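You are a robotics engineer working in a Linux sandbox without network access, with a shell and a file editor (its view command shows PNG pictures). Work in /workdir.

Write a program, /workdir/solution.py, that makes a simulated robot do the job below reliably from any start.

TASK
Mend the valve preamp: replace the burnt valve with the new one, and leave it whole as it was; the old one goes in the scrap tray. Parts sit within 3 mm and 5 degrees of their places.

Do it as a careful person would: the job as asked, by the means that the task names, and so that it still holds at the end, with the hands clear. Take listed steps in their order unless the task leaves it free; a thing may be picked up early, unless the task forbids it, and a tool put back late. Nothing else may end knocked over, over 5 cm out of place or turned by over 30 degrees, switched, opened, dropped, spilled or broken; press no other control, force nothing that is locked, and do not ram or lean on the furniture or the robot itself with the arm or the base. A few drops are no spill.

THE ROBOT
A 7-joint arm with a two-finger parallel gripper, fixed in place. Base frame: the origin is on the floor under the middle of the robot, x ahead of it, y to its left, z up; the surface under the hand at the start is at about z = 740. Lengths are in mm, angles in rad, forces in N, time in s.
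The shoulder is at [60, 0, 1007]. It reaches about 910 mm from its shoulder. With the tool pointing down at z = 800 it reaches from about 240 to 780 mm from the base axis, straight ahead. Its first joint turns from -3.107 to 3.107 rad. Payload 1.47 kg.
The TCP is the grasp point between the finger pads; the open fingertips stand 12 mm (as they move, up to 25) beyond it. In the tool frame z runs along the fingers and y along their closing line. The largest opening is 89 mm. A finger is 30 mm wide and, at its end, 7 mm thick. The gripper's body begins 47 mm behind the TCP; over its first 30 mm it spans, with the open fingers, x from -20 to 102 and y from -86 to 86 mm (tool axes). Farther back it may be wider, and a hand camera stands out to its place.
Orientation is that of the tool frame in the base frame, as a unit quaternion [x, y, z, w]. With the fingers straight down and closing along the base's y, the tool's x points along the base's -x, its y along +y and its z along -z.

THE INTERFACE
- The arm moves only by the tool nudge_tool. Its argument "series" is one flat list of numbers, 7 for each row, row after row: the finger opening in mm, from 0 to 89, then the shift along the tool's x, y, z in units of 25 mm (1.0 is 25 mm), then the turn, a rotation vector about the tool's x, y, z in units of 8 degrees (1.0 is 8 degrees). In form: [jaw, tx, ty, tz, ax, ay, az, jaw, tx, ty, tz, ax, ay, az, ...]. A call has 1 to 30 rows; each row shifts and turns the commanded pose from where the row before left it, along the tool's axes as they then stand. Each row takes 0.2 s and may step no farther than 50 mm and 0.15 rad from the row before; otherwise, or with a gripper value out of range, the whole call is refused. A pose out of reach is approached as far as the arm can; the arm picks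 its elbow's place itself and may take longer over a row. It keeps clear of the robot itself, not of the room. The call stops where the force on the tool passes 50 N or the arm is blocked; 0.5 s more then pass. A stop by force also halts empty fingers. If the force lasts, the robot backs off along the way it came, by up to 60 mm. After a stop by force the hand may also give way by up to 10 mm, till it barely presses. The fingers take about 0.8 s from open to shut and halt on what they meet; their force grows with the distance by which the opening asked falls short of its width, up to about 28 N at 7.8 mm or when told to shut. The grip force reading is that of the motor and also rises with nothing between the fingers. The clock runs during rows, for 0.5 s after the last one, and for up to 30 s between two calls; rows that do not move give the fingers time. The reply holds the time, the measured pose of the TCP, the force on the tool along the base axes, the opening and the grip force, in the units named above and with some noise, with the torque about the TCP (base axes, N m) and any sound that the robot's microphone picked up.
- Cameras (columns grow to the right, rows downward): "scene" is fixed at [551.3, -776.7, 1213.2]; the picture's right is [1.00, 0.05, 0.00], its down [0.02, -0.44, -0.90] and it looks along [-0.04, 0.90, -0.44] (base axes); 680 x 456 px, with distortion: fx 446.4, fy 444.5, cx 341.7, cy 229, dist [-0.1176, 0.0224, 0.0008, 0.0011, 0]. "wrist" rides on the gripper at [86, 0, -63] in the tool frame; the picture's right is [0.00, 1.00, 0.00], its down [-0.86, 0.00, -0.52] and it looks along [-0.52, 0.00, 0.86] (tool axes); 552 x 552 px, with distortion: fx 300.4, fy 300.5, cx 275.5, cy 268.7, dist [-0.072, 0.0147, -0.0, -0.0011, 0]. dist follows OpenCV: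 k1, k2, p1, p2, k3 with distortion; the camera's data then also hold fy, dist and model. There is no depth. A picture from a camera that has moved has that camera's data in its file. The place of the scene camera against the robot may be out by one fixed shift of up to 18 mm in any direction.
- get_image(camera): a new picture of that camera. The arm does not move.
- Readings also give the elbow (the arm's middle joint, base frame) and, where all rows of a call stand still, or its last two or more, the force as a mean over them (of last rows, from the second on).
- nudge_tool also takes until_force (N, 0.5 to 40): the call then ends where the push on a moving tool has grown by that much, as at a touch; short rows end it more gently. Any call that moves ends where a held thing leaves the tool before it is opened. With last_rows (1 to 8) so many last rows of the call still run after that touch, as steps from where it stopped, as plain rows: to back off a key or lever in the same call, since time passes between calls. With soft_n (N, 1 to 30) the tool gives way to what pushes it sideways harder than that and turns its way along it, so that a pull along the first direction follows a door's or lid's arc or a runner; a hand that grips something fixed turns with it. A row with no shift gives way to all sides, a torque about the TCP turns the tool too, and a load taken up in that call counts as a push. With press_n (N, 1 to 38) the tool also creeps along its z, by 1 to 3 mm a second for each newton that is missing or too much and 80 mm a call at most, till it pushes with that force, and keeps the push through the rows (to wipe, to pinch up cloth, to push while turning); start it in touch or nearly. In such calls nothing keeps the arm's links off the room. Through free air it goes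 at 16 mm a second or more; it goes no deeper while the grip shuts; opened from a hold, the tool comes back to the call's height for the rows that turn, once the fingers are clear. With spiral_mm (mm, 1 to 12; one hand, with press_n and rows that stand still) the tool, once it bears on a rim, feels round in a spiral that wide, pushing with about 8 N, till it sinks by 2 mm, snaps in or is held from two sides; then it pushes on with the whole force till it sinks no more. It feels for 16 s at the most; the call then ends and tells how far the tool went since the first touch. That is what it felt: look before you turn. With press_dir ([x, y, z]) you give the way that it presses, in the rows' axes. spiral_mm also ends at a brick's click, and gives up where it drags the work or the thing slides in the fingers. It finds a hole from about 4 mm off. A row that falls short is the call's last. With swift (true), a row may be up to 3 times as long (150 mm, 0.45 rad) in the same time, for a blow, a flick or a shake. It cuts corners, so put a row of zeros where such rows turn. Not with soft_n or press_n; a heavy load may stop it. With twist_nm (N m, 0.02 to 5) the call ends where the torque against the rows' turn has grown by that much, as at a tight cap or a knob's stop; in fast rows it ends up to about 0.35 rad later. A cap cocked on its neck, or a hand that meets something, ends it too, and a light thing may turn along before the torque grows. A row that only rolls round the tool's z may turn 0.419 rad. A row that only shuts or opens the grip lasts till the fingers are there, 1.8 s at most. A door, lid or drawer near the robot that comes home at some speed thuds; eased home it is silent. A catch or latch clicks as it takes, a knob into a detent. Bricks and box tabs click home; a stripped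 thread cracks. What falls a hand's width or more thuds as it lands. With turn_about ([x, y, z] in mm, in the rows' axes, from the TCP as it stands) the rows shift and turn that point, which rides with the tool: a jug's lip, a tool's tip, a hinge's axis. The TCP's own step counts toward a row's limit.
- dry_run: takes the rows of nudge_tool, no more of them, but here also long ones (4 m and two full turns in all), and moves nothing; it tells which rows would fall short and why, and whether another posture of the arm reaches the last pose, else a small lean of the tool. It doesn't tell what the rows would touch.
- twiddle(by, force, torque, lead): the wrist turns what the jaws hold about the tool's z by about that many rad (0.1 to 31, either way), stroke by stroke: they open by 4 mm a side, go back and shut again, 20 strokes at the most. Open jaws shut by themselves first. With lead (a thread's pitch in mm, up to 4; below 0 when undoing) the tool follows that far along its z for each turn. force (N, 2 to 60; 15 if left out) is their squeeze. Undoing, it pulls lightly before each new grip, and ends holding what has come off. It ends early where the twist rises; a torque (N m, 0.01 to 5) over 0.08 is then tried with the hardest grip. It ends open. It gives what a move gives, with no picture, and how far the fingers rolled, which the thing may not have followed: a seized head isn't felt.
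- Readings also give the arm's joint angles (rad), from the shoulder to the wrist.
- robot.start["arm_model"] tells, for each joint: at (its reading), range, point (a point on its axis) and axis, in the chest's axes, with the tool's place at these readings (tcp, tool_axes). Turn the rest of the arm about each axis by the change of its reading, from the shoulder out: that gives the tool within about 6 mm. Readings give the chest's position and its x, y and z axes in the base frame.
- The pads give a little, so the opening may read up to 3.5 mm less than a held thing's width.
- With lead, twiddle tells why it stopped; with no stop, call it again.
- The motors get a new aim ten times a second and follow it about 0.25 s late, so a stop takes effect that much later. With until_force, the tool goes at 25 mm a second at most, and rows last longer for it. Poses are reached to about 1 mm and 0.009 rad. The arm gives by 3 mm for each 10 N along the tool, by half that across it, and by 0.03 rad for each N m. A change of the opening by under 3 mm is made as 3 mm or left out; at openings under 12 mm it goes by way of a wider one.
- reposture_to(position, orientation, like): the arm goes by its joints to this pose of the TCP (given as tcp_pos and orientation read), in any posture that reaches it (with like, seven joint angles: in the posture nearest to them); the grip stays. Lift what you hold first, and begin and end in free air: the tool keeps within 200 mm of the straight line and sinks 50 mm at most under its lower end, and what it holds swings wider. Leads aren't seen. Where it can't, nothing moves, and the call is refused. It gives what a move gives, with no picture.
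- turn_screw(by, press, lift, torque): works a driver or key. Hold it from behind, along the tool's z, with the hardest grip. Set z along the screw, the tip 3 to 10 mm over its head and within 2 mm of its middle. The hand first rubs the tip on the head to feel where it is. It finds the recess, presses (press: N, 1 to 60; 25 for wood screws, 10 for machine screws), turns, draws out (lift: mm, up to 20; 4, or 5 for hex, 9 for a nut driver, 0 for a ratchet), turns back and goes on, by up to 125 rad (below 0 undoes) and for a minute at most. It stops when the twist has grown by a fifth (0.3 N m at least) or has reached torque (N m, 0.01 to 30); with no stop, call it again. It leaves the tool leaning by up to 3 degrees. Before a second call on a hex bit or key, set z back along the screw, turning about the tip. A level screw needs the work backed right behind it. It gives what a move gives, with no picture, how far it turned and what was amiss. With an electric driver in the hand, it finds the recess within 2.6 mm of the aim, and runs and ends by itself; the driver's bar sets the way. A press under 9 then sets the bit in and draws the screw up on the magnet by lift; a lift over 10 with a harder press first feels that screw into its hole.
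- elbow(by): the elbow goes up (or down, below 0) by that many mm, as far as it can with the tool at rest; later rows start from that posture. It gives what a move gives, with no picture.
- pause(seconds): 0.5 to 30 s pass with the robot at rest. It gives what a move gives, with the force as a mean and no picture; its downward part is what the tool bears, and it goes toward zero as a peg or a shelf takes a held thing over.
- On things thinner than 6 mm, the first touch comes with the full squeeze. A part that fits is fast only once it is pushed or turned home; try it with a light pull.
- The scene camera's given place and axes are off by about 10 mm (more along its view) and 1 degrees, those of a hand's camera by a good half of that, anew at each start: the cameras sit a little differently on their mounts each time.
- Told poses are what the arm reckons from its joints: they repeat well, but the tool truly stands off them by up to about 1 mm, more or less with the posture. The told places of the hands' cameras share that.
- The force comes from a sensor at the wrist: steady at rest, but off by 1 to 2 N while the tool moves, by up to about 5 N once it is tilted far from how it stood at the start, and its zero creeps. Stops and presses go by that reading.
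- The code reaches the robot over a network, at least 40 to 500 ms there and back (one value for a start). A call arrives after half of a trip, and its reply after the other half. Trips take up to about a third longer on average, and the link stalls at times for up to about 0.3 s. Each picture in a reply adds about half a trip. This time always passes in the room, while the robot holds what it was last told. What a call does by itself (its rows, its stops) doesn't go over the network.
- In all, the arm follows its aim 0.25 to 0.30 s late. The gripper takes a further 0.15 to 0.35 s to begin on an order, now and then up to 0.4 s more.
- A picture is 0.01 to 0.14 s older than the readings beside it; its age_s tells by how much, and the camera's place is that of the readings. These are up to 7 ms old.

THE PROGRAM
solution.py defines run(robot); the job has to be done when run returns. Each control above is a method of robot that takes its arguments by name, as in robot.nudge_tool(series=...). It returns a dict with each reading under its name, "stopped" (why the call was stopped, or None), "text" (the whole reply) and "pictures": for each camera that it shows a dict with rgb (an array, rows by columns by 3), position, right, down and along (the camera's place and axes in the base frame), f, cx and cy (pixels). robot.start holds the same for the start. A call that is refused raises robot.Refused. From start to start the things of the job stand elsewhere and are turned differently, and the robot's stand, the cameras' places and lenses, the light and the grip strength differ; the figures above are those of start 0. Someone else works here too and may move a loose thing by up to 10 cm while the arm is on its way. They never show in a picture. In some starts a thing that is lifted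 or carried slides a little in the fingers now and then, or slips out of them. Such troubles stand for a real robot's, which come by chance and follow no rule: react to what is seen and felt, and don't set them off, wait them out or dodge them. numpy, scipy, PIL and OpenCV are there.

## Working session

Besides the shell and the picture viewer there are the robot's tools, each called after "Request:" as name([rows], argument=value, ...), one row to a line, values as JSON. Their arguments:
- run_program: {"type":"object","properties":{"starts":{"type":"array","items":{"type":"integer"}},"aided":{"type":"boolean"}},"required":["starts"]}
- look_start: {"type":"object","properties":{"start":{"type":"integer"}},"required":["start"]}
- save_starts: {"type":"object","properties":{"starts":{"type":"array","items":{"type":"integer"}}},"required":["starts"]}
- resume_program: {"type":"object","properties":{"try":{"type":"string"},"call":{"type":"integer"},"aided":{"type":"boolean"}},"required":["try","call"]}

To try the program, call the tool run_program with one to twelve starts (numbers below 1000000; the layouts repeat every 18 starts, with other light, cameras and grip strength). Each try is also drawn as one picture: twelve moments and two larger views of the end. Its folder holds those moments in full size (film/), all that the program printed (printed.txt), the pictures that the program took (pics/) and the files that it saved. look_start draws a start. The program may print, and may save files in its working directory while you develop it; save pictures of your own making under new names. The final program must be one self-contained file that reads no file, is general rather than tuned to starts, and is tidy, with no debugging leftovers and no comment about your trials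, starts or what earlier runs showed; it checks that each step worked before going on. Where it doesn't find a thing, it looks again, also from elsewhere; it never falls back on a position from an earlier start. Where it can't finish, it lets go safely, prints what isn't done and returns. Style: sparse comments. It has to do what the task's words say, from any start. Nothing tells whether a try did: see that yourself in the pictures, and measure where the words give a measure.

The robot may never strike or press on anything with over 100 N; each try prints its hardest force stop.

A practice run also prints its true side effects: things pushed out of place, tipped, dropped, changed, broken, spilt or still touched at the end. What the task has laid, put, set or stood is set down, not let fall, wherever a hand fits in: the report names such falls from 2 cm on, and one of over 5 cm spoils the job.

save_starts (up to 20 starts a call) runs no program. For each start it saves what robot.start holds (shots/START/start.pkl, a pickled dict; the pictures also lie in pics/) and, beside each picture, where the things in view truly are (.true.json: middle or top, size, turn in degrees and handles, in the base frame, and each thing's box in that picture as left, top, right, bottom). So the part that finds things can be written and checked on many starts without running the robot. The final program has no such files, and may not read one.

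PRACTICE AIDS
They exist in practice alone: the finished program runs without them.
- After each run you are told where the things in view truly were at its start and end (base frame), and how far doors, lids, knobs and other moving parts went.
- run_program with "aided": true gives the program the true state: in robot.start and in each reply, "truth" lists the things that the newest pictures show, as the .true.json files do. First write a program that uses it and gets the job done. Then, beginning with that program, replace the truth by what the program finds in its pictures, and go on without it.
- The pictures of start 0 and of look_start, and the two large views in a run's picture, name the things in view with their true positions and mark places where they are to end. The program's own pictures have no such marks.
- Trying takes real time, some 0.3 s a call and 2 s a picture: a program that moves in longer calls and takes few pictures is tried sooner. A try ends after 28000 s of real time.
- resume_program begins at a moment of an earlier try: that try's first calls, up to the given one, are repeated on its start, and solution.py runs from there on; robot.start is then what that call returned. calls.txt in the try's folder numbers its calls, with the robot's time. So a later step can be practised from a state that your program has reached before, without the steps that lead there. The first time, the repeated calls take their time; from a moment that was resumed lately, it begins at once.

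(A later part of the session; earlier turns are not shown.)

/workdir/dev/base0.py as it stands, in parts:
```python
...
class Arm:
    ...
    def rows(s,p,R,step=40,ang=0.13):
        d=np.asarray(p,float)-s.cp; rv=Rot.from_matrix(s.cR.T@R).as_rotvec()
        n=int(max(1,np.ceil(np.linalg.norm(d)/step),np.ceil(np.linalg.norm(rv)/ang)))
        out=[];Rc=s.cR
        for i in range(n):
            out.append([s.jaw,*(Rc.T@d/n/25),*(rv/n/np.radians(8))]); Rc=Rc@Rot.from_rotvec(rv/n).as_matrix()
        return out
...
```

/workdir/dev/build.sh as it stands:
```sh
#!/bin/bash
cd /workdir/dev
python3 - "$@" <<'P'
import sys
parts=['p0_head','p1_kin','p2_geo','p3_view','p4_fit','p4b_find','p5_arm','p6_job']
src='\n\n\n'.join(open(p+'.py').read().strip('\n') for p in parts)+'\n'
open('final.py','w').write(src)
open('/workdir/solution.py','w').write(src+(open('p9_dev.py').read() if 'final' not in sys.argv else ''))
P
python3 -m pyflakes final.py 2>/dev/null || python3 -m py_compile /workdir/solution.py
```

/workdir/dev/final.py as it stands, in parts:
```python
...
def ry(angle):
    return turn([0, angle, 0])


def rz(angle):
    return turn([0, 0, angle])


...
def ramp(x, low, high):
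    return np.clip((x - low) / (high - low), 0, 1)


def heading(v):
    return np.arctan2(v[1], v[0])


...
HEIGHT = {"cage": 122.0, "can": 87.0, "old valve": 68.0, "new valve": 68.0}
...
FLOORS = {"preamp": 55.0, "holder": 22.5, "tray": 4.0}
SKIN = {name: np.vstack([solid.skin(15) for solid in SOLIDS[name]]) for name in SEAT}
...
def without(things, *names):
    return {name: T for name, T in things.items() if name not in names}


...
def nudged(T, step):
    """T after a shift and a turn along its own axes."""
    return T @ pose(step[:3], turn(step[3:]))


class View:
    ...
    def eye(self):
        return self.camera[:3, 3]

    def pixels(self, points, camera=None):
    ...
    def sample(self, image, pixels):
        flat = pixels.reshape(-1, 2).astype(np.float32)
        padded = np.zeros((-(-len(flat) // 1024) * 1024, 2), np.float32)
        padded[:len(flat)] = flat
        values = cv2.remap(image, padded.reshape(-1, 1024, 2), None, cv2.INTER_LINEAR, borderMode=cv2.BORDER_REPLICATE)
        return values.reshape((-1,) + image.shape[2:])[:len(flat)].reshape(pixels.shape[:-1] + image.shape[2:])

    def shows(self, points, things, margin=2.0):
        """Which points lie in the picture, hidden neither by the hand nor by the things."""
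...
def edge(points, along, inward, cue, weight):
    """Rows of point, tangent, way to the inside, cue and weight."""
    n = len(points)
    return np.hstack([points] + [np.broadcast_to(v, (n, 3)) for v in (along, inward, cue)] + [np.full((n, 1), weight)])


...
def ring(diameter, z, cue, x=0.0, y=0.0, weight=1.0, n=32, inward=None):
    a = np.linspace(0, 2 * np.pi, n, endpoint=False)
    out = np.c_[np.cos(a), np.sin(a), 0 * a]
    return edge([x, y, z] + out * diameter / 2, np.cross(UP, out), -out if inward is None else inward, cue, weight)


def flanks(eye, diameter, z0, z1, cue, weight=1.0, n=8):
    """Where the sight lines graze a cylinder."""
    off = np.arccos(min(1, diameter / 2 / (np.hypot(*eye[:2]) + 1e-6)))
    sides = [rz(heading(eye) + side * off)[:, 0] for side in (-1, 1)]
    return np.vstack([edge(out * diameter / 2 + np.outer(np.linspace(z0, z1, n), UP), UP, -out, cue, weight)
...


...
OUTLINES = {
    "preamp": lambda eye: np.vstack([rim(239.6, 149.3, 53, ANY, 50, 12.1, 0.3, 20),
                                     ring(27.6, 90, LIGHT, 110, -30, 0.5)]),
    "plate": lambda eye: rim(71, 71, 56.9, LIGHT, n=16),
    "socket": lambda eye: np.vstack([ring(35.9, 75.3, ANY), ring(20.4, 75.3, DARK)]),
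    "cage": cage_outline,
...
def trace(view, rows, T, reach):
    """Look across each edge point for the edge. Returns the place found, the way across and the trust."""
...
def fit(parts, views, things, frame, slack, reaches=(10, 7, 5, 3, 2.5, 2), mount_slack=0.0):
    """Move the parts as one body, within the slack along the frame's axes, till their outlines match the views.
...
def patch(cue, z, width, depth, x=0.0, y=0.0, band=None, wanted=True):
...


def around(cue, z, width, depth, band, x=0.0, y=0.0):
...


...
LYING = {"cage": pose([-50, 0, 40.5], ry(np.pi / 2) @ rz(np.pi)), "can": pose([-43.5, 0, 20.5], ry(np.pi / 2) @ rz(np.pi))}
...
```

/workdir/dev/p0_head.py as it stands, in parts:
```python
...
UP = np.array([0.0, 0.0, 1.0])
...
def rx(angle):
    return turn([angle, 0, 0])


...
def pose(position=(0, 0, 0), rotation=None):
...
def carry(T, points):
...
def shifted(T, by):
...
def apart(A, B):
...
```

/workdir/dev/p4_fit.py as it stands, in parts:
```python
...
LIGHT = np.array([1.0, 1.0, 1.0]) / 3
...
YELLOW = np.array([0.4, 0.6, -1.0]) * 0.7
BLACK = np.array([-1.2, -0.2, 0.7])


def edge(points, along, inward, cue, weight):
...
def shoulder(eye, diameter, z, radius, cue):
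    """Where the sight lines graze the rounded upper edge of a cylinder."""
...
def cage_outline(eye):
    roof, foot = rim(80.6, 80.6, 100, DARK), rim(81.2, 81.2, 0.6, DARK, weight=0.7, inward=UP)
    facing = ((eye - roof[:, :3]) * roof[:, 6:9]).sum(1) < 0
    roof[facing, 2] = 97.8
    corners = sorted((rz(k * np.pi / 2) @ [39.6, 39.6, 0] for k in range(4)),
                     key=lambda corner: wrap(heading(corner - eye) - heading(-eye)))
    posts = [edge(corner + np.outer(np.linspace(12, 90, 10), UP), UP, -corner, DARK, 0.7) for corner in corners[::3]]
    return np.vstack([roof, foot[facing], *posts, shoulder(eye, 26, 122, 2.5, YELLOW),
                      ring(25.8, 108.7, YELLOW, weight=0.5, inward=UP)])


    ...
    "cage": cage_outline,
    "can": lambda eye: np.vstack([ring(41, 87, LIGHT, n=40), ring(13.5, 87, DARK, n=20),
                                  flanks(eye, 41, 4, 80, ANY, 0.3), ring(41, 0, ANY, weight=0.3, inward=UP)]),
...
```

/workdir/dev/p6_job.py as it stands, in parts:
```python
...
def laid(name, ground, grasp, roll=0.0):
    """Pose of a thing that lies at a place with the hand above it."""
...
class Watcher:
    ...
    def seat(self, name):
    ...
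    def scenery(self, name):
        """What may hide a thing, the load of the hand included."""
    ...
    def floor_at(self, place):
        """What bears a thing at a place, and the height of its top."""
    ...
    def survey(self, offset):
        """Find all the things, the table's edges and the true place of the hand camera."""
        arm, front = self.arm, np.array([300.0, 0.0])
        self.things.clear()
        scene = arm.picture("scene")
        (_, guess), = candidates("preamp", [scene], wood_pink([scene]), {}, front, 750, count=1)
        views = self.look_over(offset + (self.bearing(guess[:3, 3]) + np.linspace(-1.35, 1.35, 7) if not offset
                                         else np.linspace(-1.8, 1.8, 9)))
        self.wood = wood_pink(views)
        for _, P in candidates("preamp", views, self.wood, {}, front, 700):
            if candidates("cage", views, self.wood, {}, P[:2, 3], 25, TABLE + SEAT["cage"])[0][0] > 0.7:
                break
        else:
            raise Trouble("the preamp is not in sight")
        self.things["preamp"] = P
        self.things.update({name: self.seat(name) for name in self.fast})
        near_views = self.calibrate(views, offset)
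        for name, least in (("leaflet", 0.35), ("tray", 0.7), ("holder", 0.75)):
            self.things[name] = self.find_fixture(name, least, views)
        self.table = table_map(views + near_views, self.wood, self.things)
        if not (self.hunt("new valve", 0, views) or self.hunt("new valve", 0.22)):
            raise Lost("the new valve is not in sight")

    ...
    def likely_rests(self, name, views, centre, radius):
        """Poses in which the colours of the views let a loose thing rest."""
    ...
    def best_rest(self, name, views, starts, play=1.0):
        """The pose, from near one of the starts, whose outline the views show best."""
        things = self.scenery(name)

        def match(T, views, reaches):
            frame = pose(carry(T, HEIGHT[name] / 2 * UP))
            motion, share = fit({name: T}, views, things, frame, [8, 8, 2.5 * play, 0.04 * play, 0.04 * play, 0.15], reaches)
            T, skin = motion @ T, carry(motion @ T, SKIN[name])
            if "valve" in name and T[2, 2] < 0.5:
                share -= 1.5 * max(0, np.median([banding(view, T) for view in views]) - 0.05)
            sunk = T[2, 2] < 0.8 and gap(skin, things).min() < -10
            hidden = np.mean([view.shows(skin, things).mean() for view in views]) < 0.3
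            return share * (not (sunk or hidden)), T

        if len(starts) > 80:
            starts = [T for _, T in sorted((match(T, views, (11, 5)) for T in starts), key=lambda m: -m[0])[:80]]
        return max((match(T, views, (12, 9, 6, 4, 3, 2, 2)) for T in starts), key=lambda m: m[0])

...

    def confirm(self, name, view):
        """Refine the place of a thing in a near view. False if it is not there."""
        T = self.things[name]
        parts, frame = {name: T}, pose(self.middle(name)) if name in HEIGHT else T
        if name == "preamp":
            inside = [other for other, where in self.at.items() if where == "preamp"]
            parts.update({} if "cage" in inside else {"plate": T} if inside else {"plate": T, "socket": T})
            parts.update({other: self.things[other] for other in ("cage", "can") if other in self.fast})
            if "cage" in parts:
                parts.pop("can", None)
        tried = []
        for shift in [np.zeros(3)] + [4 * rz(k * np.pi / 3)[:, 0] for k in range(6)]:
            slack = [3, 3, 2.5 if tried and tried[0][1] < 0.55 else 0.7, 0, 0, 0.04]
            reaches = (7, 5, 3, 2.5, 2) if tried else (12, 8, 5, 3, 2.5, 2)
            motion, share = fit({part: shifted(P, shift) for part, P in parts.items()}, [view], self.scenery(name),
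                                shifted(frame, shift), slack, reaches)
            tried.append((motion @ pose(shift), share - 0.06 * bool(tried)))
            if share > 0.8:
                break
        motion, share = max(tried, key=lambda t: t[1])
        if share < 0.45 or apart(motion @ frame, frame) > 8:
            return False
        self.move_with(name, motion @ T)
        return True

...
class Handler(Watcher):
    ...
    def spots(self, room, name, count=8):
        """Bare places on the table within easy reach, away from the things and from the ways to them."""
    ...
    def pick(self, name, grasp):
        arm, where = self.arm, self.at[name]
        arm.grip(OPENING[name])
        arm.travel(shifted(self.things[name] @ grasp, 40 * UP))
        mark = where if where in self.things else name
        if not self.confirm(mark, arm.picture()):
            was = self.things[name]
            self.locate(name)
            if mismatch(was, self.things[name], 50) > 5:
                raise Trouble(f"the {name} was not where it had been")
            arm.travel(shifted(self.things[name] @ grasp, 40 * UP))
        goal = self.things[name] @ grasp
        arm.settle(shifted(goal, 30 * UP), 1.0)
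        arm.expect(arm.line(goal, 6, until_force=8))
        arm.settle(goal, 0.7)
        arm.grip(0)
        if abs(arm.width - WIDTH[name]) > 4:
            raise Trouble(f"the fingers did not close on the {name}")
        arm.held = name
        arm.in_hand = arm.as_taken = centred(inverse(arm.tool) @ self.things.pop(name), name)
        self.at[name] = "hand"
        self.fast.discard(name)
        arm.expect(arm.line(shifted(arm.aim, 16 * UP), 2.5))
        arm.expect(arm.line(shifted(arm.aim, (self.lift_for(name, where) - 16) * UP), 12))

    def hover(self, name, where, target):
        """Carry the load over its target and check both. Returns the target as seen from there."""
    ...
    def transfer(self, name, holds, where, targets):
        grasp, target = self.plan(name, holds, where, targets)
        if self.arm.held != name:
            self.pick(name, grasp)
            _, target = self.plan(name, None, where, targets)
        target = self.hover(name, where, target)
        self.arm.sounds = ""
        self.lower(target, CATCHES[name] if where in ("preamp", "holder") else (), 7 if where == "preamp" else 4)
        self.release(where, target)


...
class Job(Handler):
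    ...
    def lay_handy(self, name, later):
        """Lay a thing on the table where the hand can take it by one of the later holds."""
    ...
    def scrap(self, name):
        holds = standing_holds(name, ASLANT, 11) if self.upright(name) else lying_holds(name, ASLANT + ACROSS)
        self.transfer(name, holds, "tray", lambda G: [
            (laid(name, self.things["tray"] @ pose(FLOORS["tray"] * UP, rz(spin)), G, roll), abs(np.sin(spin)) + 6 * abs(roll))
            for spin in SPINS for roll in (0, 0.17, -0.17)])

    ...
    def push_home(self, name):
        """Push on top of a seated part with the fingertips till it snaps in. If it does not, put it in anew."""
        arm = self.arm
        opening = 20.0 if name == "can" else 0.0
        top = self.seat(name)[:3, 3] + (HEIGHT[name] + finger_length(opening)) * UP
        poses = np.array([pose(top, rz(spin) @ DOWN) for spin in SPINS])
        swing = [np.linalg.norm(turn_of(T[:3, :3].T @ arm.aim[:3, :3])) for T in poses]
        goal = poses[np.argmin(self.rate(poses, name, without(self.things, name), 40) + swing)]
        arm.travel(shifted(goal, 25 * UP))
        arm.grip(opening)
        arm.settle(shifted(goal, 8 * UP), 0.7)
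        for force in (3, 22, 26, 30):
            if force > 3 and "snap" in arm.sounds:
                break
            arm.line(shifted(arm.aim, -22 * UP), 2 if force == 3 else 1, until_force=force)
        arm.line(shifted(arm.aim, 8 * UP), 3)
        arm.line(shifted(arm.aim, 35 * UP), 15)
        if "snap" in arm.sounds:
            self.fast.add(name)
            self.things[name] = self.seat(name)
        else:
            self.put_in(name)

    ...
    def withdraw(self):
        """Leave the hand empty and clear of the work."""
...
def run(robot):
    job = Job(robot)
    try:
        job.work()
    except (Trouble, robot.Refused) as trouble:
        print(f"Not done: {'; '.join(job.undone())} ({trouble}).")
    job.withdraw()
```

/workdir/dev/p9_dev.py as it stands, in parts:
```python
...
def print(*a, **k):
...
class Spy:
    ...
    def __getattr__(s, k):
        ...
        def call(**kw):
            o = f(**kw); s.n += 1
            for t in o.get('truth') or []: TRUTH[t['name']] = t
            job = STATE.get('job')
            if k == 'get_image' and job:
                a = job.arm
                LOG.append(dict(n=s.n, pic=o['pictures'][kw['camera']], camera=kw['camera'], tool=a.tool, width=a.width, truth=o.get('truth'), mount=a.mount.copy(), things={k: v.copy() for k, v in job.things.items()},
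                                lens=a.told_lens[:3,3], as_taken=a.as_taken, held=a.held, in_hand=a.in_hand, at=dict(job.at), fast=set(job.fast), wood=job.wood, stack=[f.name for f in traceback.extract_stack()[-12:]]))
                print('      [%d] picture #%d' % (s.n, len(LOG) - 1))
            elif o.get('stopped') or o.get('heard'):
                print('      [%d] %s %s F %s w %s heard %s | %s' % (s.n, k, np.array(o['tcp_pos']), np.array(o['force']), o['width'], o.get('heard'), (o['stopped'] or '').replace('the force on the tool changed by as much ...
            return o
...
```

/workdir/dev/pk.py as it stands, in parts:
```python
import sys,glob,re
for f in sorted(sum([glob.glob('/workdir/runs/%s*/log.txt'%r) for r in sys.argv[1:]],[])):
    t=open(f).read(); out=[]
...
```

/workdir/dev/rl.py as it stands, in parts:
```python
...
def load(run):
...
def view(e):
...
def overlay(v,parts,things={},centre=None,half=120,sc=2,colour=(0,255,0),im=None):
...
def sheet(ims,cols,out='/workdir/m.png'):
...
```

```bash
cd /workdir; rm -f m.png; cat > dev/mk41.py <<'E'
from rl import *
import os
cases=[]
for d in sorted(glob.glob('/workdir/runs/02[2-7]_*')):
    run=os.path.basename(d)+'/'; L=load(run); txt=open(d+'/log.txt').read().split('\n')
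    for k,line in enumerate(txt):
        if line.startswith('   confirm(') and ' True ' in line:
            n=line[11:line.index(')')]
            if n not in('can','cage'): continue
            j=k
            while 'picture #' not in txt[j]: j-=1
            e=L[int(txt[j].split('#')[1])]
            cases.append((run,n,float(line.split('share')[1].split()[0]),{k:e[k] for k in ('pic','camera','tool','width','mount','lens','things','at','truth')}))
pickle.dump(cases,open('/workdir/dev/conf.pkl','wb'))
print(len(cases))
ims=[]
for n in('can','cage'):
    for run,_,s,e in sorted([c for c in cases if c[1]==n],key=lambda c:c[2])[:5]:
        v=view(e); T=e['things'][n]; v.rgb=np.clip(v.rgb*min(3,110/np.median(v.rgb)),0,255)
        im=overlay(v,{n:T},C.without(e['things'],n),centre=C.carry(T,60*C.UP),half=160,sc=1); cv2.putText(im,'%s %.2f'%(run,s),(4,16),0,0.5,(255,255,255),1); ims.append(im)
sheet(ims,5)
E
cd dev; python3 mk41.py
```

```text
310
```

View /workdir/m.png

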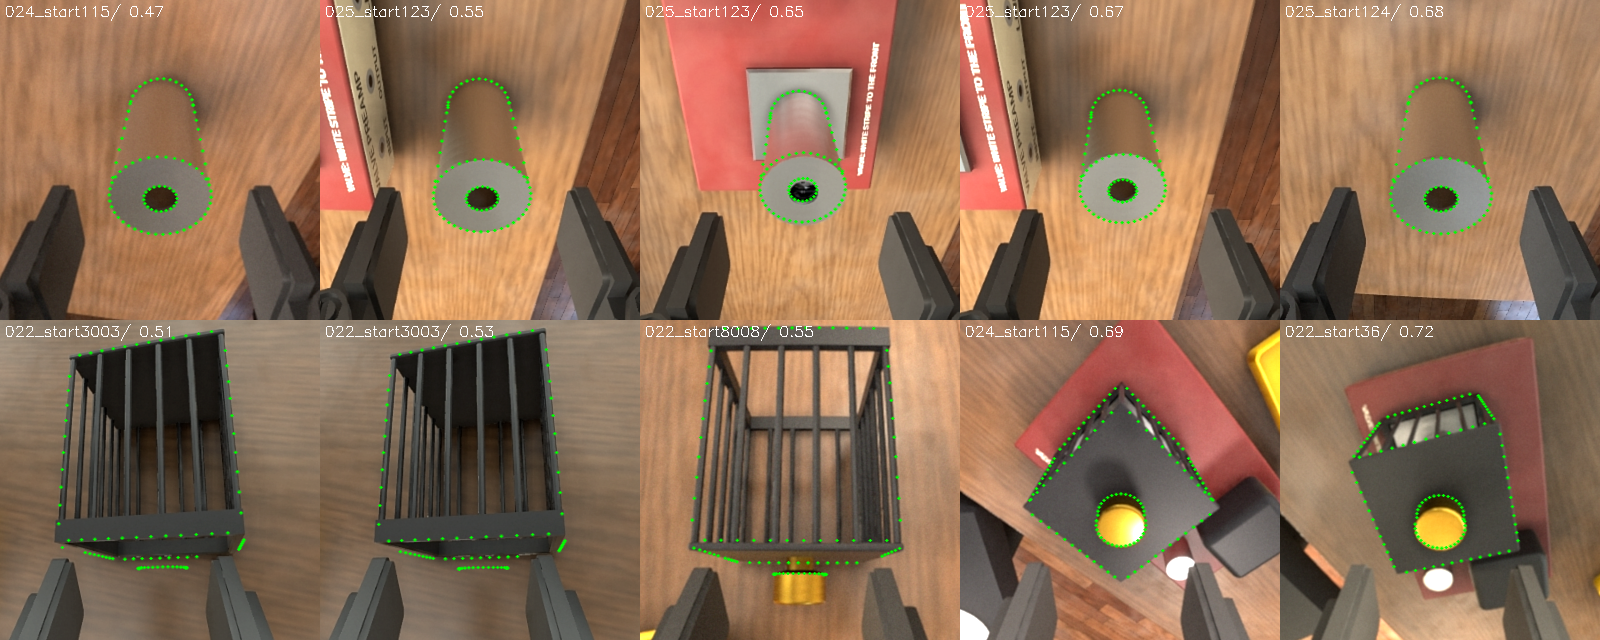

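```bash
cd /workdir/dev; export OMP_NUM_THREADS=1; cat > t41.py <<'E'
from rl import *
import os
cases=[c for c in pickle.load(open('conf.pkl','rb')) if c[1]=='can']
V=[view(c[3]) for c in cases]
hand=[]
for d in sorted(glob.glob('/workdir/runs/02[4-7]_*')):
    L=load(os.path.basename(d)+'/')
    for i,e in enumerate(L[:-1]):
        if e['held']=='can' and 'hover' in e['stack'] and 'relocate' not in e['stack'] and L[i+1]['in_hand'] is not None: hand.append((view(e),e['tool']@L[i+1]['in_hand']))
for label,cue in (('light',C.LIGHT),('any',C.ANY),('blue',np.array([-0.5,0.3,1.0])),('blue2',np.array([-0.8,0.2,1.2])),('blue3',np.array([-0.3,0.3,0.9]))):
    C.OUTLINES['can']=lambda eye: np.vstack([C.ring(41, 87, cue, n=40), C.ring(13.5, 87, C.DARK, n=20), C.flanks(eye, 41, 4, 80, C.ANY, 0.3), C.ring(41, 0, C.ANY, weight=0.3, inward=C.UP)])
    S=[];F=[];E=[];H=[];HE=[]
    for (run,n,s,e),v in zip(cases,V):
        T=e['things'][n]; th=C.without(e['things'],n); fr=C.pose(C.carry(T,43*C.UP))
        m,s=C.fit({n:T},[v],th,fr,[3,3,.7,0,0,.04],(12,8,5,3,2.5,2)); S.append(s); E.append(C.apart(m@fr,fr))
        U=C.shifted(T,[35,20,0]); F.append(C.fit({n:U},[v],th,C.shifted(fr,[35,20,0]),[3,3,.7,0,0,.04],(12,8,5,3,2.5,2))[1])
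    for v,T in hand:
        fr=v.tool@C.pose([0,0,10]); m,s=C.fit({'can':T},[v],{},fr,[1,.6,1,.003,.008,.003],(9,6,4,3,2,2)); H.append(s); HE.append(C.apart(m@T,T))
    p=lambda x,q:np.percentile(x,q)
    print(label,'true',p(S,[0,5,25,50]),'false',p(F,[50,100]),'moved',p(E,[50,90]),'hand',p(H,[0,5,25,50]),p(HE,[50,90]))
E
python3 t41.py; cat > t42.py <<'E'
from rl import *
ST=pickle.load(open('/workdir/shots/0/start.pkl','rb'))
class R: start=ST
for run in ('022_start3003/','022_start8008/'):
    L=load(run); n='cage'; idx=[i for i,e in enumerate(L) if 'inspect' in e['stack'] and 'survey' not in e['stack']]
    for k in range(0,min(len(idx),12),3):
        e=L[idx[k]]; job=C.Job(R); job.things.update(e['things']); job.wood=e['wood']; job.at=e['at']; V=[view(L[i]) for i in idx[k:k+3]]
        t=next((t for t in e['truth'] if t['name']=='guard cage'),None)
        if not t: continue
        s,T=job.best_rest(n,V,job.likely_rests(n,V,np.array(t['centre'][:2]),195))
        s2,T2=job.best_rest(n,V,[T @ C.pose(k * C.HEIGHT[n] * C.UP, C.rx(np.pi)) for k in (0.3, 0.55, 0.8, 1)])
        print(run,idx[k],'%.2f'%s,C.carry(T,61*C.UP),T[:3,2],'flip %.2f'%s2,C.carry(T2,61*C.UP),T2[:3,2],t['centre'],t.get('tilt'))
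E
python3 t42.py
```

```text
light true [0.46 0.8  0.91 0.95] false [0.15 0.31] moved [0.52 1.1 ] hand [0.56 0.63 0.79 0.85] [0.11 0.19]
any true [0.85 0.88 0.94 0.96] false [0.23 0.46] moved [0.52 1.1 ] hand [0.92 0.94 0.96 0.97] [0.11 0.19]
blue true [0.85 0.88 0.93 0.95] false [0.15 0.31] moved [0.52 1.1 ] hand [0.79 0.82 0.86 0.93] [0.11 0.19]
blue2 true [0.84 0.88 0.94 0.96] false [0.14 0.28] moved [0.52 1.1 ] hand [0.82 0.83 0.89 0.94] [0.11 0.19]
blue3 true [0.71 0.87 0.93 0.95] false [0.16 0.32] moved [0.53 1.1 ] hand [0.7  0.78 0.84 0.91] [0.11 0.19]
022_start3003/ 21 0.00 [150.27 604.47 855.22] [-0.01  0.    1.  ] flip 0.00 [150.21 604.2  770.35] [ 0.01 -0.   -1.  ] [151.0, 604.0, 856.0] 0
022_start3003/ 25 0.39 [441.5  301.96 800.1 ] [-0.    0.03  1.  ] flip 0.00 [440.04 298.32 714.74] [ 0.   -0.03 -1.  ] [606.0, 336.0, 780.0] 90
022_start3003/ 67 0.84 [606.16 335.68 780.42] [ 0.54  0.84 -0.02] flip 0.68 [593.23 315.56 781.26] [-0.54 -0.84 -0.  ] [606.0, 336.0, 780.0] 90
022_start3003/ 70 0.77 [593.82 315.59 781.36] [-0.54 -0.84 -0.01] flip 0.72 [606.61 335.53 781.48] [0.54 0.84 0.  ] [606.0, 336.0, 780.0] 90
022_start8008/ 23 0.72 [ 452.68 -197.41  780.53] [0.   1.   0.03] flip 0.69 [ 452.39 -219.85  781.08] [-0.01 -1.   -0.01] [453.0, -198.0, 780.0] 90
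```

```bash
cd /workdir/dev; export OMP_NUM_THREADS=1; python3 - <<'E'
s=open('p4_fit.py').read()
s=s.replace("BLACK = np.array([-1.2, -0.2, 0.7])\n","BLACK = np.array([-1.2, -0.2, 0.7])\nSILVER = np.array([-0.8, 0.2, 1.2])\n")
s=s.replace("ring(41, 87, LIGHT, n=40)","ring(41, 87, SILVER, n=40)")
s=s.replace('''    return np.vstack([roof, foot[facing], *posts, shoulder(eye, 26, 122, 2.5, YELLOW),
                      ring(25.8, 108.7, YELLOW, weight=0.5, inward=UP)])''','''    knob = [shoulder(eye, 26, 122, 2.5, YELLOW), ring(25.8, 108.7, YELLOW, weight=0.5, inward=UP)]
    if eye[2] - 100 < np.hypot(*eye[:2]):
        knob.append(flanks(eye, 26, 110, 119, YELLOW, 2))
    return np.vstack([roof, foot[facing], *posts, *knob])''')
open('p4_fit.py','w').write(s)
s=open('p6_job.py').read()
s=s.replace('("tray", 0.7)','("tray", 0.5)')
open('p6_job.py','w').write(s)
E
./build.sh; python3 t42.py; grep -n "best_rest(cage)" ../runs/022_start3003/log.txt | cut -c1-170 | head -5
```

```text
022_start3003/ 21 0.00 [150.11 604.41 855.07] [-0.01  0.    1.  ] flip 0.00 [150.23 604.44 770.29] [ 0.02 -0.   -1.  ] [151.0, 604.0, 856.0] 0
022_start3003/ 25 0.36 [441.78 301.76 800.03] [-0.    0.03  1.  ] flip 0.00 [440.51 296.82 714.62] [ 0.   -0.03 -1.  ] [606.0, 336.0, 780.0] 90
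022_start3003/ 67 0.89 [606.08 335.56 780.71] [ 0.54  0.84 -0.01] flip 0.50 [593.25 315.59 781.29] [-0.54 -0.84 -0.  ] [606.0, 336.0, 780.0] 90
022_start3003/ 70 0.79 [606.53 335.57 781.38] [0.54 0.84 0.  ] flip 0.60 [593.84 315.59 781.39] [-0.54 -0.84 -0.01] [606.0, 336.0, 780.0] 90
022_start8008/ 23 0.71 [ 452.68 -197.35  780.49] [0.   1.   0.03] flip 0.58 [ 452.4  -219.86  781.07] [-0.01 -1.   -0.01] [453.0, -198.0, 780.0] 90
69:   best_rest(cage) starts 27 share 0.78 [150.7 604.4 794.2] yaw -42.6 tilt 0.4 middle [150.3 604.5 855.2] | truth [151.0, 604.0, 856.0] yaw -43.0 tilt 0 [0.9s]
83:   best_rest(cage) starts 19 share 0.79 [573.4 285.7 778.8] yaw -150.8 tilt 88.5 middle [606.6 336.9 780.5] | truth [606.0, 336.0, 780.0] yaw -33.0 tilt 90 [1.8s]
279:   best_rest(cage) starts 27 share 0.83 [573.1 284.5 781.9] yaw 56.1 tilt 91.3 middle [606.2 335.7 780.5] | truth [606.0, 336.0, 780.0] yaw -33.0 tilt 90 [2.0s]
288:   best_rest(cage) starts 27 share 0.76 [626.7 367.  781.7] yaw -170.5 tilt 90.3 middle [593.8 315.6 781.4] | truth [606.0, 336.0, 780.0] yaw -33.0 tilt 90 [2.1s]
301:   best_rest(cage) starts 23 share 0.75 [574.2 284.5 781.5] yaw 143.7 tilt 90.1 middle [606.8 336.1 781.5] | truth [606.0, 336.0, 780.0] yaw -33.0 tilt 90 [1.8s]
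```

```bash
cd /workdir/dev; export OMP_NUM_THREADS=1; cat > t43.py <<'E'
from rl import *
L=load('022_start3003/'); n='cage'
idx=[i for i,e in enumerate(L) if 'inspect' in e['stack'] and 'survey' not in e['stack']]; print(idx)
e=L[21]; T=C.shifted(e['things']['preamp'],54*C.UP); th=C.without(e['things'],n)
for i in idx[:3]:
    v=view(L[i]); print(i,L[i]['width'],v.shows(C.carry(T,C.SKIN[n]),th).mean(),v.shows(C.carry(T,C.SKIN[n]),{}).mean(),v.pixels(C.carry(T,61*C.UP)))
E
python3 t43.py
```

```text
[21, 23, 24, 25, 49, 50, 67, 68, 69, 70, 71, 72, 74, 75, 76, 77, 78, 79, 80, 81, 82, 83, 84, 85, 86, 87, 88, 89, 90, 91, 92, 93, 94, 96, 97, 98, 99, 100, 101]
21 49.7 0.8134328358208955 0.9738805970149254 [276.22 300.19]
23 50.1 0.0 0.0 [-99.37 713.36]
24 49.7 0.0 0.0 [-216.56 -221.83]
```

```bash
cd /workdir/dev; python3 - <<'E'
s=open('p6_job.py').read()
s=s.replace('''        target = self.hover(name, where, target)
        self.arm.sounds = ""
''','''        target = self.hover(name, where, target)
''')
s=s.replace('''        arm.held = name
        arm.in_hand = arm.as_taken''','''        arm.held, arm.sounds = name, ""
        arm.in_hand = arm.as_taken''')
s=s.replace('''            self.fast.add(name)
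            self.things[name] = self.seat(name)
''','''            self.fast.add(name)
            self.things[name], arm.sounds = self.seat(name), ""
''')
s=s.replace('''    job.withdraw()
''','''    with suppress(Trouble, robot.Refused):
        job.withdraw()
''')
open('p6_job.py','w').write(s)
E
./build.sh; awk 'length>120 {print FILENAME":"FNR": "length}' p0*.py p1*.py p2*.py p3*.py p4*.py p5*.py p6*.py | tr '\n' ' '; echo; python3 - <<'E'
import re,ast
s=open('/workdir/dev/final.py').read()
t=ast.parse(s)
names=set()
for n in ast.walk(t):
    if isinstance(n,(ast.FunctionDef,ast.ClassDef)): names.add(n.name)
    if isinstance(n,ast.Attribute) and isinstance(n.ctx,ast.Store): names.add(n.attr)
for n in t.body:
    if isinstance(n,ast.Assign):
        for x in ast.walk(n.targets[0]):
            if isinstance(x,ast.Name): names.add(x.id)
print([ (n,len(re.findall(r'\b%s\b'%n,s))) for n in sorted(names) if len(re.findall(r'\b%s\b'%n,s))<2])
print(len(s.split('\n')))
E
for f in p2_geo p4_fit p4b_find p5_arm p6_job; do awk -v f=$f 'length>120 {print f":"FNR":"$0}' $f.py; done
```

```text
p4_fit.py:47: 122 p4_fit.py:109: 132 p4_fit.py:163: 123 p4_fit.py:169: 123 p4b_find.py:64: 123 p4b_find.py:66: 122 p4b_find.py:77: 128 p4b_find.py:78: 121 p4b_find.py:142: 123 p4b_find.py:175: 121 p6_job.py:144: 121 p6_job.py:195: 124 p6_job.py:212: 125 p6_job.py:313: 121 p6_job.py:315: 129 p6_job.py:355: 121 p6_job.py:533: 126 p6_job.py:537: 128 p6_job.py:544: 122 p6_job.py:563: 127 p6_job.py:692: 123 
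[]
1631
p4_fit:47:    return edge(middle + (out * np.sqrt(1 - sine ** 2) + sight * sine) * diameter / 2, np.cross(sight, out), -out, cue, 1)
p4_fit:109:    probes = uv[:, None, None] + t[:, None, None] * across[:, None, None] + np.array([-1.5, 0, 1.5])[:, None] * along[:, None, None]
p4_fit:163:                    found.append((view, mount, carry(parts[name], rows[:, :3]), *trace(view, rows, T, reach), rows[:, 12]))
p4_fit:169:            return np.concatenate([((view.pixels(carry(M, points), nudged(view.told, mount + x[6:])) - uv) * across).sum(1)
p4b_find:64:LYING = {"cage": pose([-50, 0, 40.5], ry(np.pi / 2) @ rz(np.pi)), "can": pose([-43.5, 0, 20.5], ry(np.pi / 2) @ rz(np.pi))}
p4b_find:66:RESTS = {name: [("valve", T)] if "valve" in name else [(name, pose()), ("lying " + name, T)] for name, T in LYING.items()}
p4b_find:77:    "lying can": (3, 2, [patch("grey", 38, 76, 14), patch("table", 20, 80, 34, wanted=False), around("grey", 20, 100, 56, 12)]),
p4b_find:78:    "lying cage": (4, 1, [patch("yellow", 46, 10, 18, 65), patch("grey", 60, 90, 70), around("grey", 40, 160, 130, 12)]),
p4b_find:142:        fine, coarse = (cv2.GaussianBlur(light, (0, 0), s) / (cv2.GaussianBlur(seen, (0, 0), s) + 1e-4) for s in (0.75, 3))
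p4b_find:175:        return np.concatenate([(view.pixels(place, nudged(view.told, x[:6] * loose)) - uv) / 3 for view, uv in sightings]
p6_job:144:        """The likeliest place on the table for a thing: the score of its colours, the share of its outline, its pose."""
p6_job:195:        grounds = np.array([[pose([*place, self.floor_at(place)[1]], rz(spin)) for spin in SPINS[::2]] for place in places])
p6_job:212:            motion, share = fit({name: T}, views, things, frame, [8, 8, 2.5 * play, 0.04 * play, 0.04 * play, 0.15], reaches)
p6_job:313:        slides = [(x, z) for x in range(-12, 13, 4) for z in range(-4, 21, 4) if abs(x) <= z + 8 and np.hypot(x, z) < 21]
p6_job:315:        near = [pose([x, 0, z]) @ taken @ pose(rotation=rz(spin)) for x, z in slides for spin in spins if abs(x) < 5 or not spin]
p6_job:355:                + ramp(inside, room + 80, room - 10) * 1.5 + np.maximum(0, reach - 560) / 45 + ramp(reach, 380, 280) * 3)
p6_job:533:            self.lay_handy(name, [(G, cost + extra) for (G, extra), cost in zip(holds, costs.reshape(len(holds), -1).min(1))])
p6_job:537:        grounds = [(pose(place, rz(spin)), cost) for place, cost in self.spots(HEIGHT[name] * 0.8, name) for spin in SPINS[::3]]
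p6_job:544:            (laid(name, grounds[k][0], G, roll), costs[k] + abs(roll)) for k in best for roll in (0, heading(-G[:3, 2]))])
p6_job:563:            (laid(name, self.things["tray"] @ pose(FLOORS["tray"] * UP, rz(spin)), G, roll), abs(np.sin(spin)) + 6 * abs(roll))
p6_job:692:        return left + [f"the {name} is not in its place" for name in ("new valve", "can", "cage") if name not in self.fast]
```

```bash
cd /workdir/dev; python3 - <<'E'
def sub(f,pairs):
    s=open(f).read()
    for a,b in pairs:
        assert s.count(a)==1,(f,a)
        s=s.replace(a,b)
    open(f,'w').write(s)
sub('p4_fit.py',[
('''    return edge(middle + (out * np.sqrt(1 - sine ** 2) + sight * sine) * diameter / 2, np.cross(sight, out), -out, cue, 1)''',
'''    points = middle + (out * np.sqrt(1 - sine ** 2) + sight * sine) * diameter / 2
    return edge(points, np.cross(sight, out), -out, cue, 1)'''),
('''    probes = uv[:, None, None] + t[:, None, None] * across[:, None, None] + np.array([-1.5, 0, 1.5])[:, None] * along[:, None, None]
    profile = view.sample(view.smooth, probes).mean(2)''',
'''    probes = uv[:, None] + t[:, None] * across[:, None]
    profile = np.mean([view.sample(view.smooth, probes + d * along[:, None]) for d in (-1.5, 0, 1.5)], 0)'''),
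('''                    found.append((view, mount, carry(parts[name], rows[:, :3]), *trace(view, rows, T, reach), rows[:, 12]))''',
'''                    points = carry(parts[name], rows[:, :3])
                    found.append((view, mount, points, *trace(view, rows, T, reach), rows[:, 12]))'''),
('''            return np.concatenate([((view.pixels(carry(M, points), nudged(view.told, mount + x[6:])) - uv) * across).sum(1)
                                   for view, mount, points, uv, across, _, _ in found])''',
'''            return np.concatenate([
                ((view.pixels(carry(M, points), nudged(view.told, mount + x[6:])) - uv) * across).sum(1)
                for view, mount, points, uv, across, _, _ in found])'''),
])
sub('p4b_find.py',[
('''LYING = {"cage": pose([-50, 0, 40.5], ry(np.pi / 2) @ rz(np.pi)), "can": pose([-43.5, 0, 20.5], ry(np.pi / 2) @ rz(np.pi))}''',
'''LYING = {"cage": pose([-50, 0, 40.5], ry(np.pi / 2) @ rz(np.pi)),
         "can": pose([-43.5, 0, 20.5], ry(np.pi / 2) @ rz(np.pi))}'''),
('''RESTS = {name: [("valve", T)] if "valve" in name else [(name, pose()), ("lying " + name, T)] for name, T in LYING.items()}''',
'''RESTS = {name: [("valve", T)] if "valve" in name else [(name, pose()), ("lying " + name, T)]
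         for name, T in LYING.items()}'''),
('''patch("table", 20, 80, 34, wanted=False), around("grey", 20, 100, 56, 12)]),''','''patch("table", 20, 80, 34, wanted=False),
                         around("grey", 20, 100, 56, 12)]),'''),
('''patch("grey", 60, 90, 70), around("grey", 40, 160, 130, 12)]),''','''patch("grey", 60, 90, 70),
                          around("grey", 40, 160, 130, 12)]),'''),
('''(cv2.GaussianBlur(seen, (0, 0), s) + 1e-4) for s in (0.75, 3))''','''(cv2.GaussianBlur(seen, (0, 0), s) + 1e-4)
                        for s in (0.75, 3))'''),
('''        return np.concatenate([(view.pixels(place, nudged(view.told, x[:6] * loose)) - uv) / 3 for view, uv in sightings]
                              + [x[:6] / 2, x[6:] / 30])''',
'''        errors = [(view.pixels(place, nudged(view.told, x[:6] * loose)) - uv) / 3 for view, uv in sightings]
        return np.concatenate(errors + [x[:6] / 2, x[6:] / 30])'''),
])
sub('p6_job.py',[
('''"""The likeliest place on the table for a thing: the score of its colours, the share of its outline, its pose."""''',
'''"""The likeliest place on the table for a thing: its colours' score, its outline's share, its pose."""'''),
('''        grounds = np.array([[pose([*place, self.floor_at(place)[1]], rz(spin)) for spin in SPINS[::2]] for place in places])''',
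'''        grounds = np.array([[pose([*place, self.floor_at(place)[1]], rz(spin)) for spin in SPINS[::2]]
                            for place in places])'''),
('''        things = self.scenery(name)

        def match(T, views, reaches):
            frame = pose(carry(T, HEIGHT[name] / 2 * UP))
            motion, share = fit({name: T}, views, things, frame, [8, 8, 2.5 * play, 0.04 * play, 0.04 * play, 0.15], reaches)''',
'''        things, slack = self.scenery(name), [8, 8, 2.5 * play, 0.04 * play, 0.04 * play, 0.15]

        def match(T, reaches):
            motion, share = fit({name: T}, views, things, pose(carry(T, HEIGHT[name] / 2 * UP)), slack, reaches)'''),
("match(T, views, (11, 5))","match(T, (11, 5))"),("match(T, views, (12, 9, 6, 4, 3, 2, 2))","match(T, (12, 9, 6, 4, 3, 2, 2))"),
('''for z in range(-4, 21, 4) if abs(x) <= z + 8 and np.hypot(x, z) < 21]''','''for z in range(-4, 21, 4)
                  if abs(x) <= z + 8 and np.hypot(x, z) < 21]'''),
('''for x, z in slides for spin in spins if abs(x) < 5 or not spin]''','''for x, z in slides for spin in spins
                if abs(x) < 5 or not spin]'''),
('''                + ramp(inside, room + 80, room - 10) * 1.5 + np.maximum(0, reach - 560) / 45 + ramp(reach, 380, 280) * 3)''',
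'''                + ramp(inside, room + 80, room - 10) * 1.5
                + np.maximum(0, reach - 560) / 45 + ramp(reach, 380, 280) * 3)'''),
('''            self.lay_handy(name, [(G, cost + extra) for (G, extra), cost in zip(holds, costs.reshape(len(holds), -1).min(1))])''',
'''            costs = costs.reshape(len(holds), -1).min(1)
            self.lay_handy(name, [(G, cost + extra) for (G, extra), cost in zip(holds, costs)])'''),
('''self.spots(HEIGHT[name] * 0.8, name) for spin in SPINS[::3]]''','''self.spots(HEIGHT[name] * 0.8, name)
                   for spin in SPINS[::3]]'''),
('''costs[k] + abs(roll)) for k in best for roll in (0, heading(-G[:3, 2]))])''','''costs[k] + abs(roll))
            for k in best for roll in (0, heading(-G[:3, 2]))])'''),
('''        self.transfer(name, holds, "tray", lambda G: [
            (laid(name, self.things["tray"] @ pose(FLOORS["tray"] * UP, rz(spin)), G, roll), abs(np.sin(spin)) + 6 * abs(roll))
            for spin in SPINS for roll in (0, 0.17, -0.17)])''',
'''        floor = shifted(self.things["tray"], FLOORS["tray"] * UP)
        self.transfer(name, holds, "tray", lambda G: [
            (laid(name, floor @ pose(rotation=rz(spin)), G, roll), abs(np.sin(spin)) + 6 * abs(roll))
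            for spin in SPINS for roll in (0, 0.17, -0.17)])'''),
('''        return left + [f"the {name} is not in its place" for name in ("new valve", "can", "cage") if name not in self.fast]''',
'''        loose = [name for name in ("new valve", "can", "cage") if name not in self.fast]
        return left + [f"the {name} is not in its place" for name in loose]'''),
])
E
./build.sh; awk 'length>120' final.py | wc -l; export OMP_NUM_THREADS=1; python3 t42.py | tail -3 | cut -c1-100
```

```text
0
022_start3003/ 67 0.89 [606.08 335.56 780.71] [ 0.54  0.84 -0.01] flip 0.50 [593.25 315.59 781.29] [
022_start3003/ 70 0.79 [606.53 335.57 781.38] [0.54 0.84 0.  ] flip 0.60 [593.84 315.59 781.39] [-0.
022_start8008/ 23 0.71 [ 452.68 -197.35  780.49] [0.   1.   0.03] flip 0.58 [ 452.4  -219.86  781.07
```

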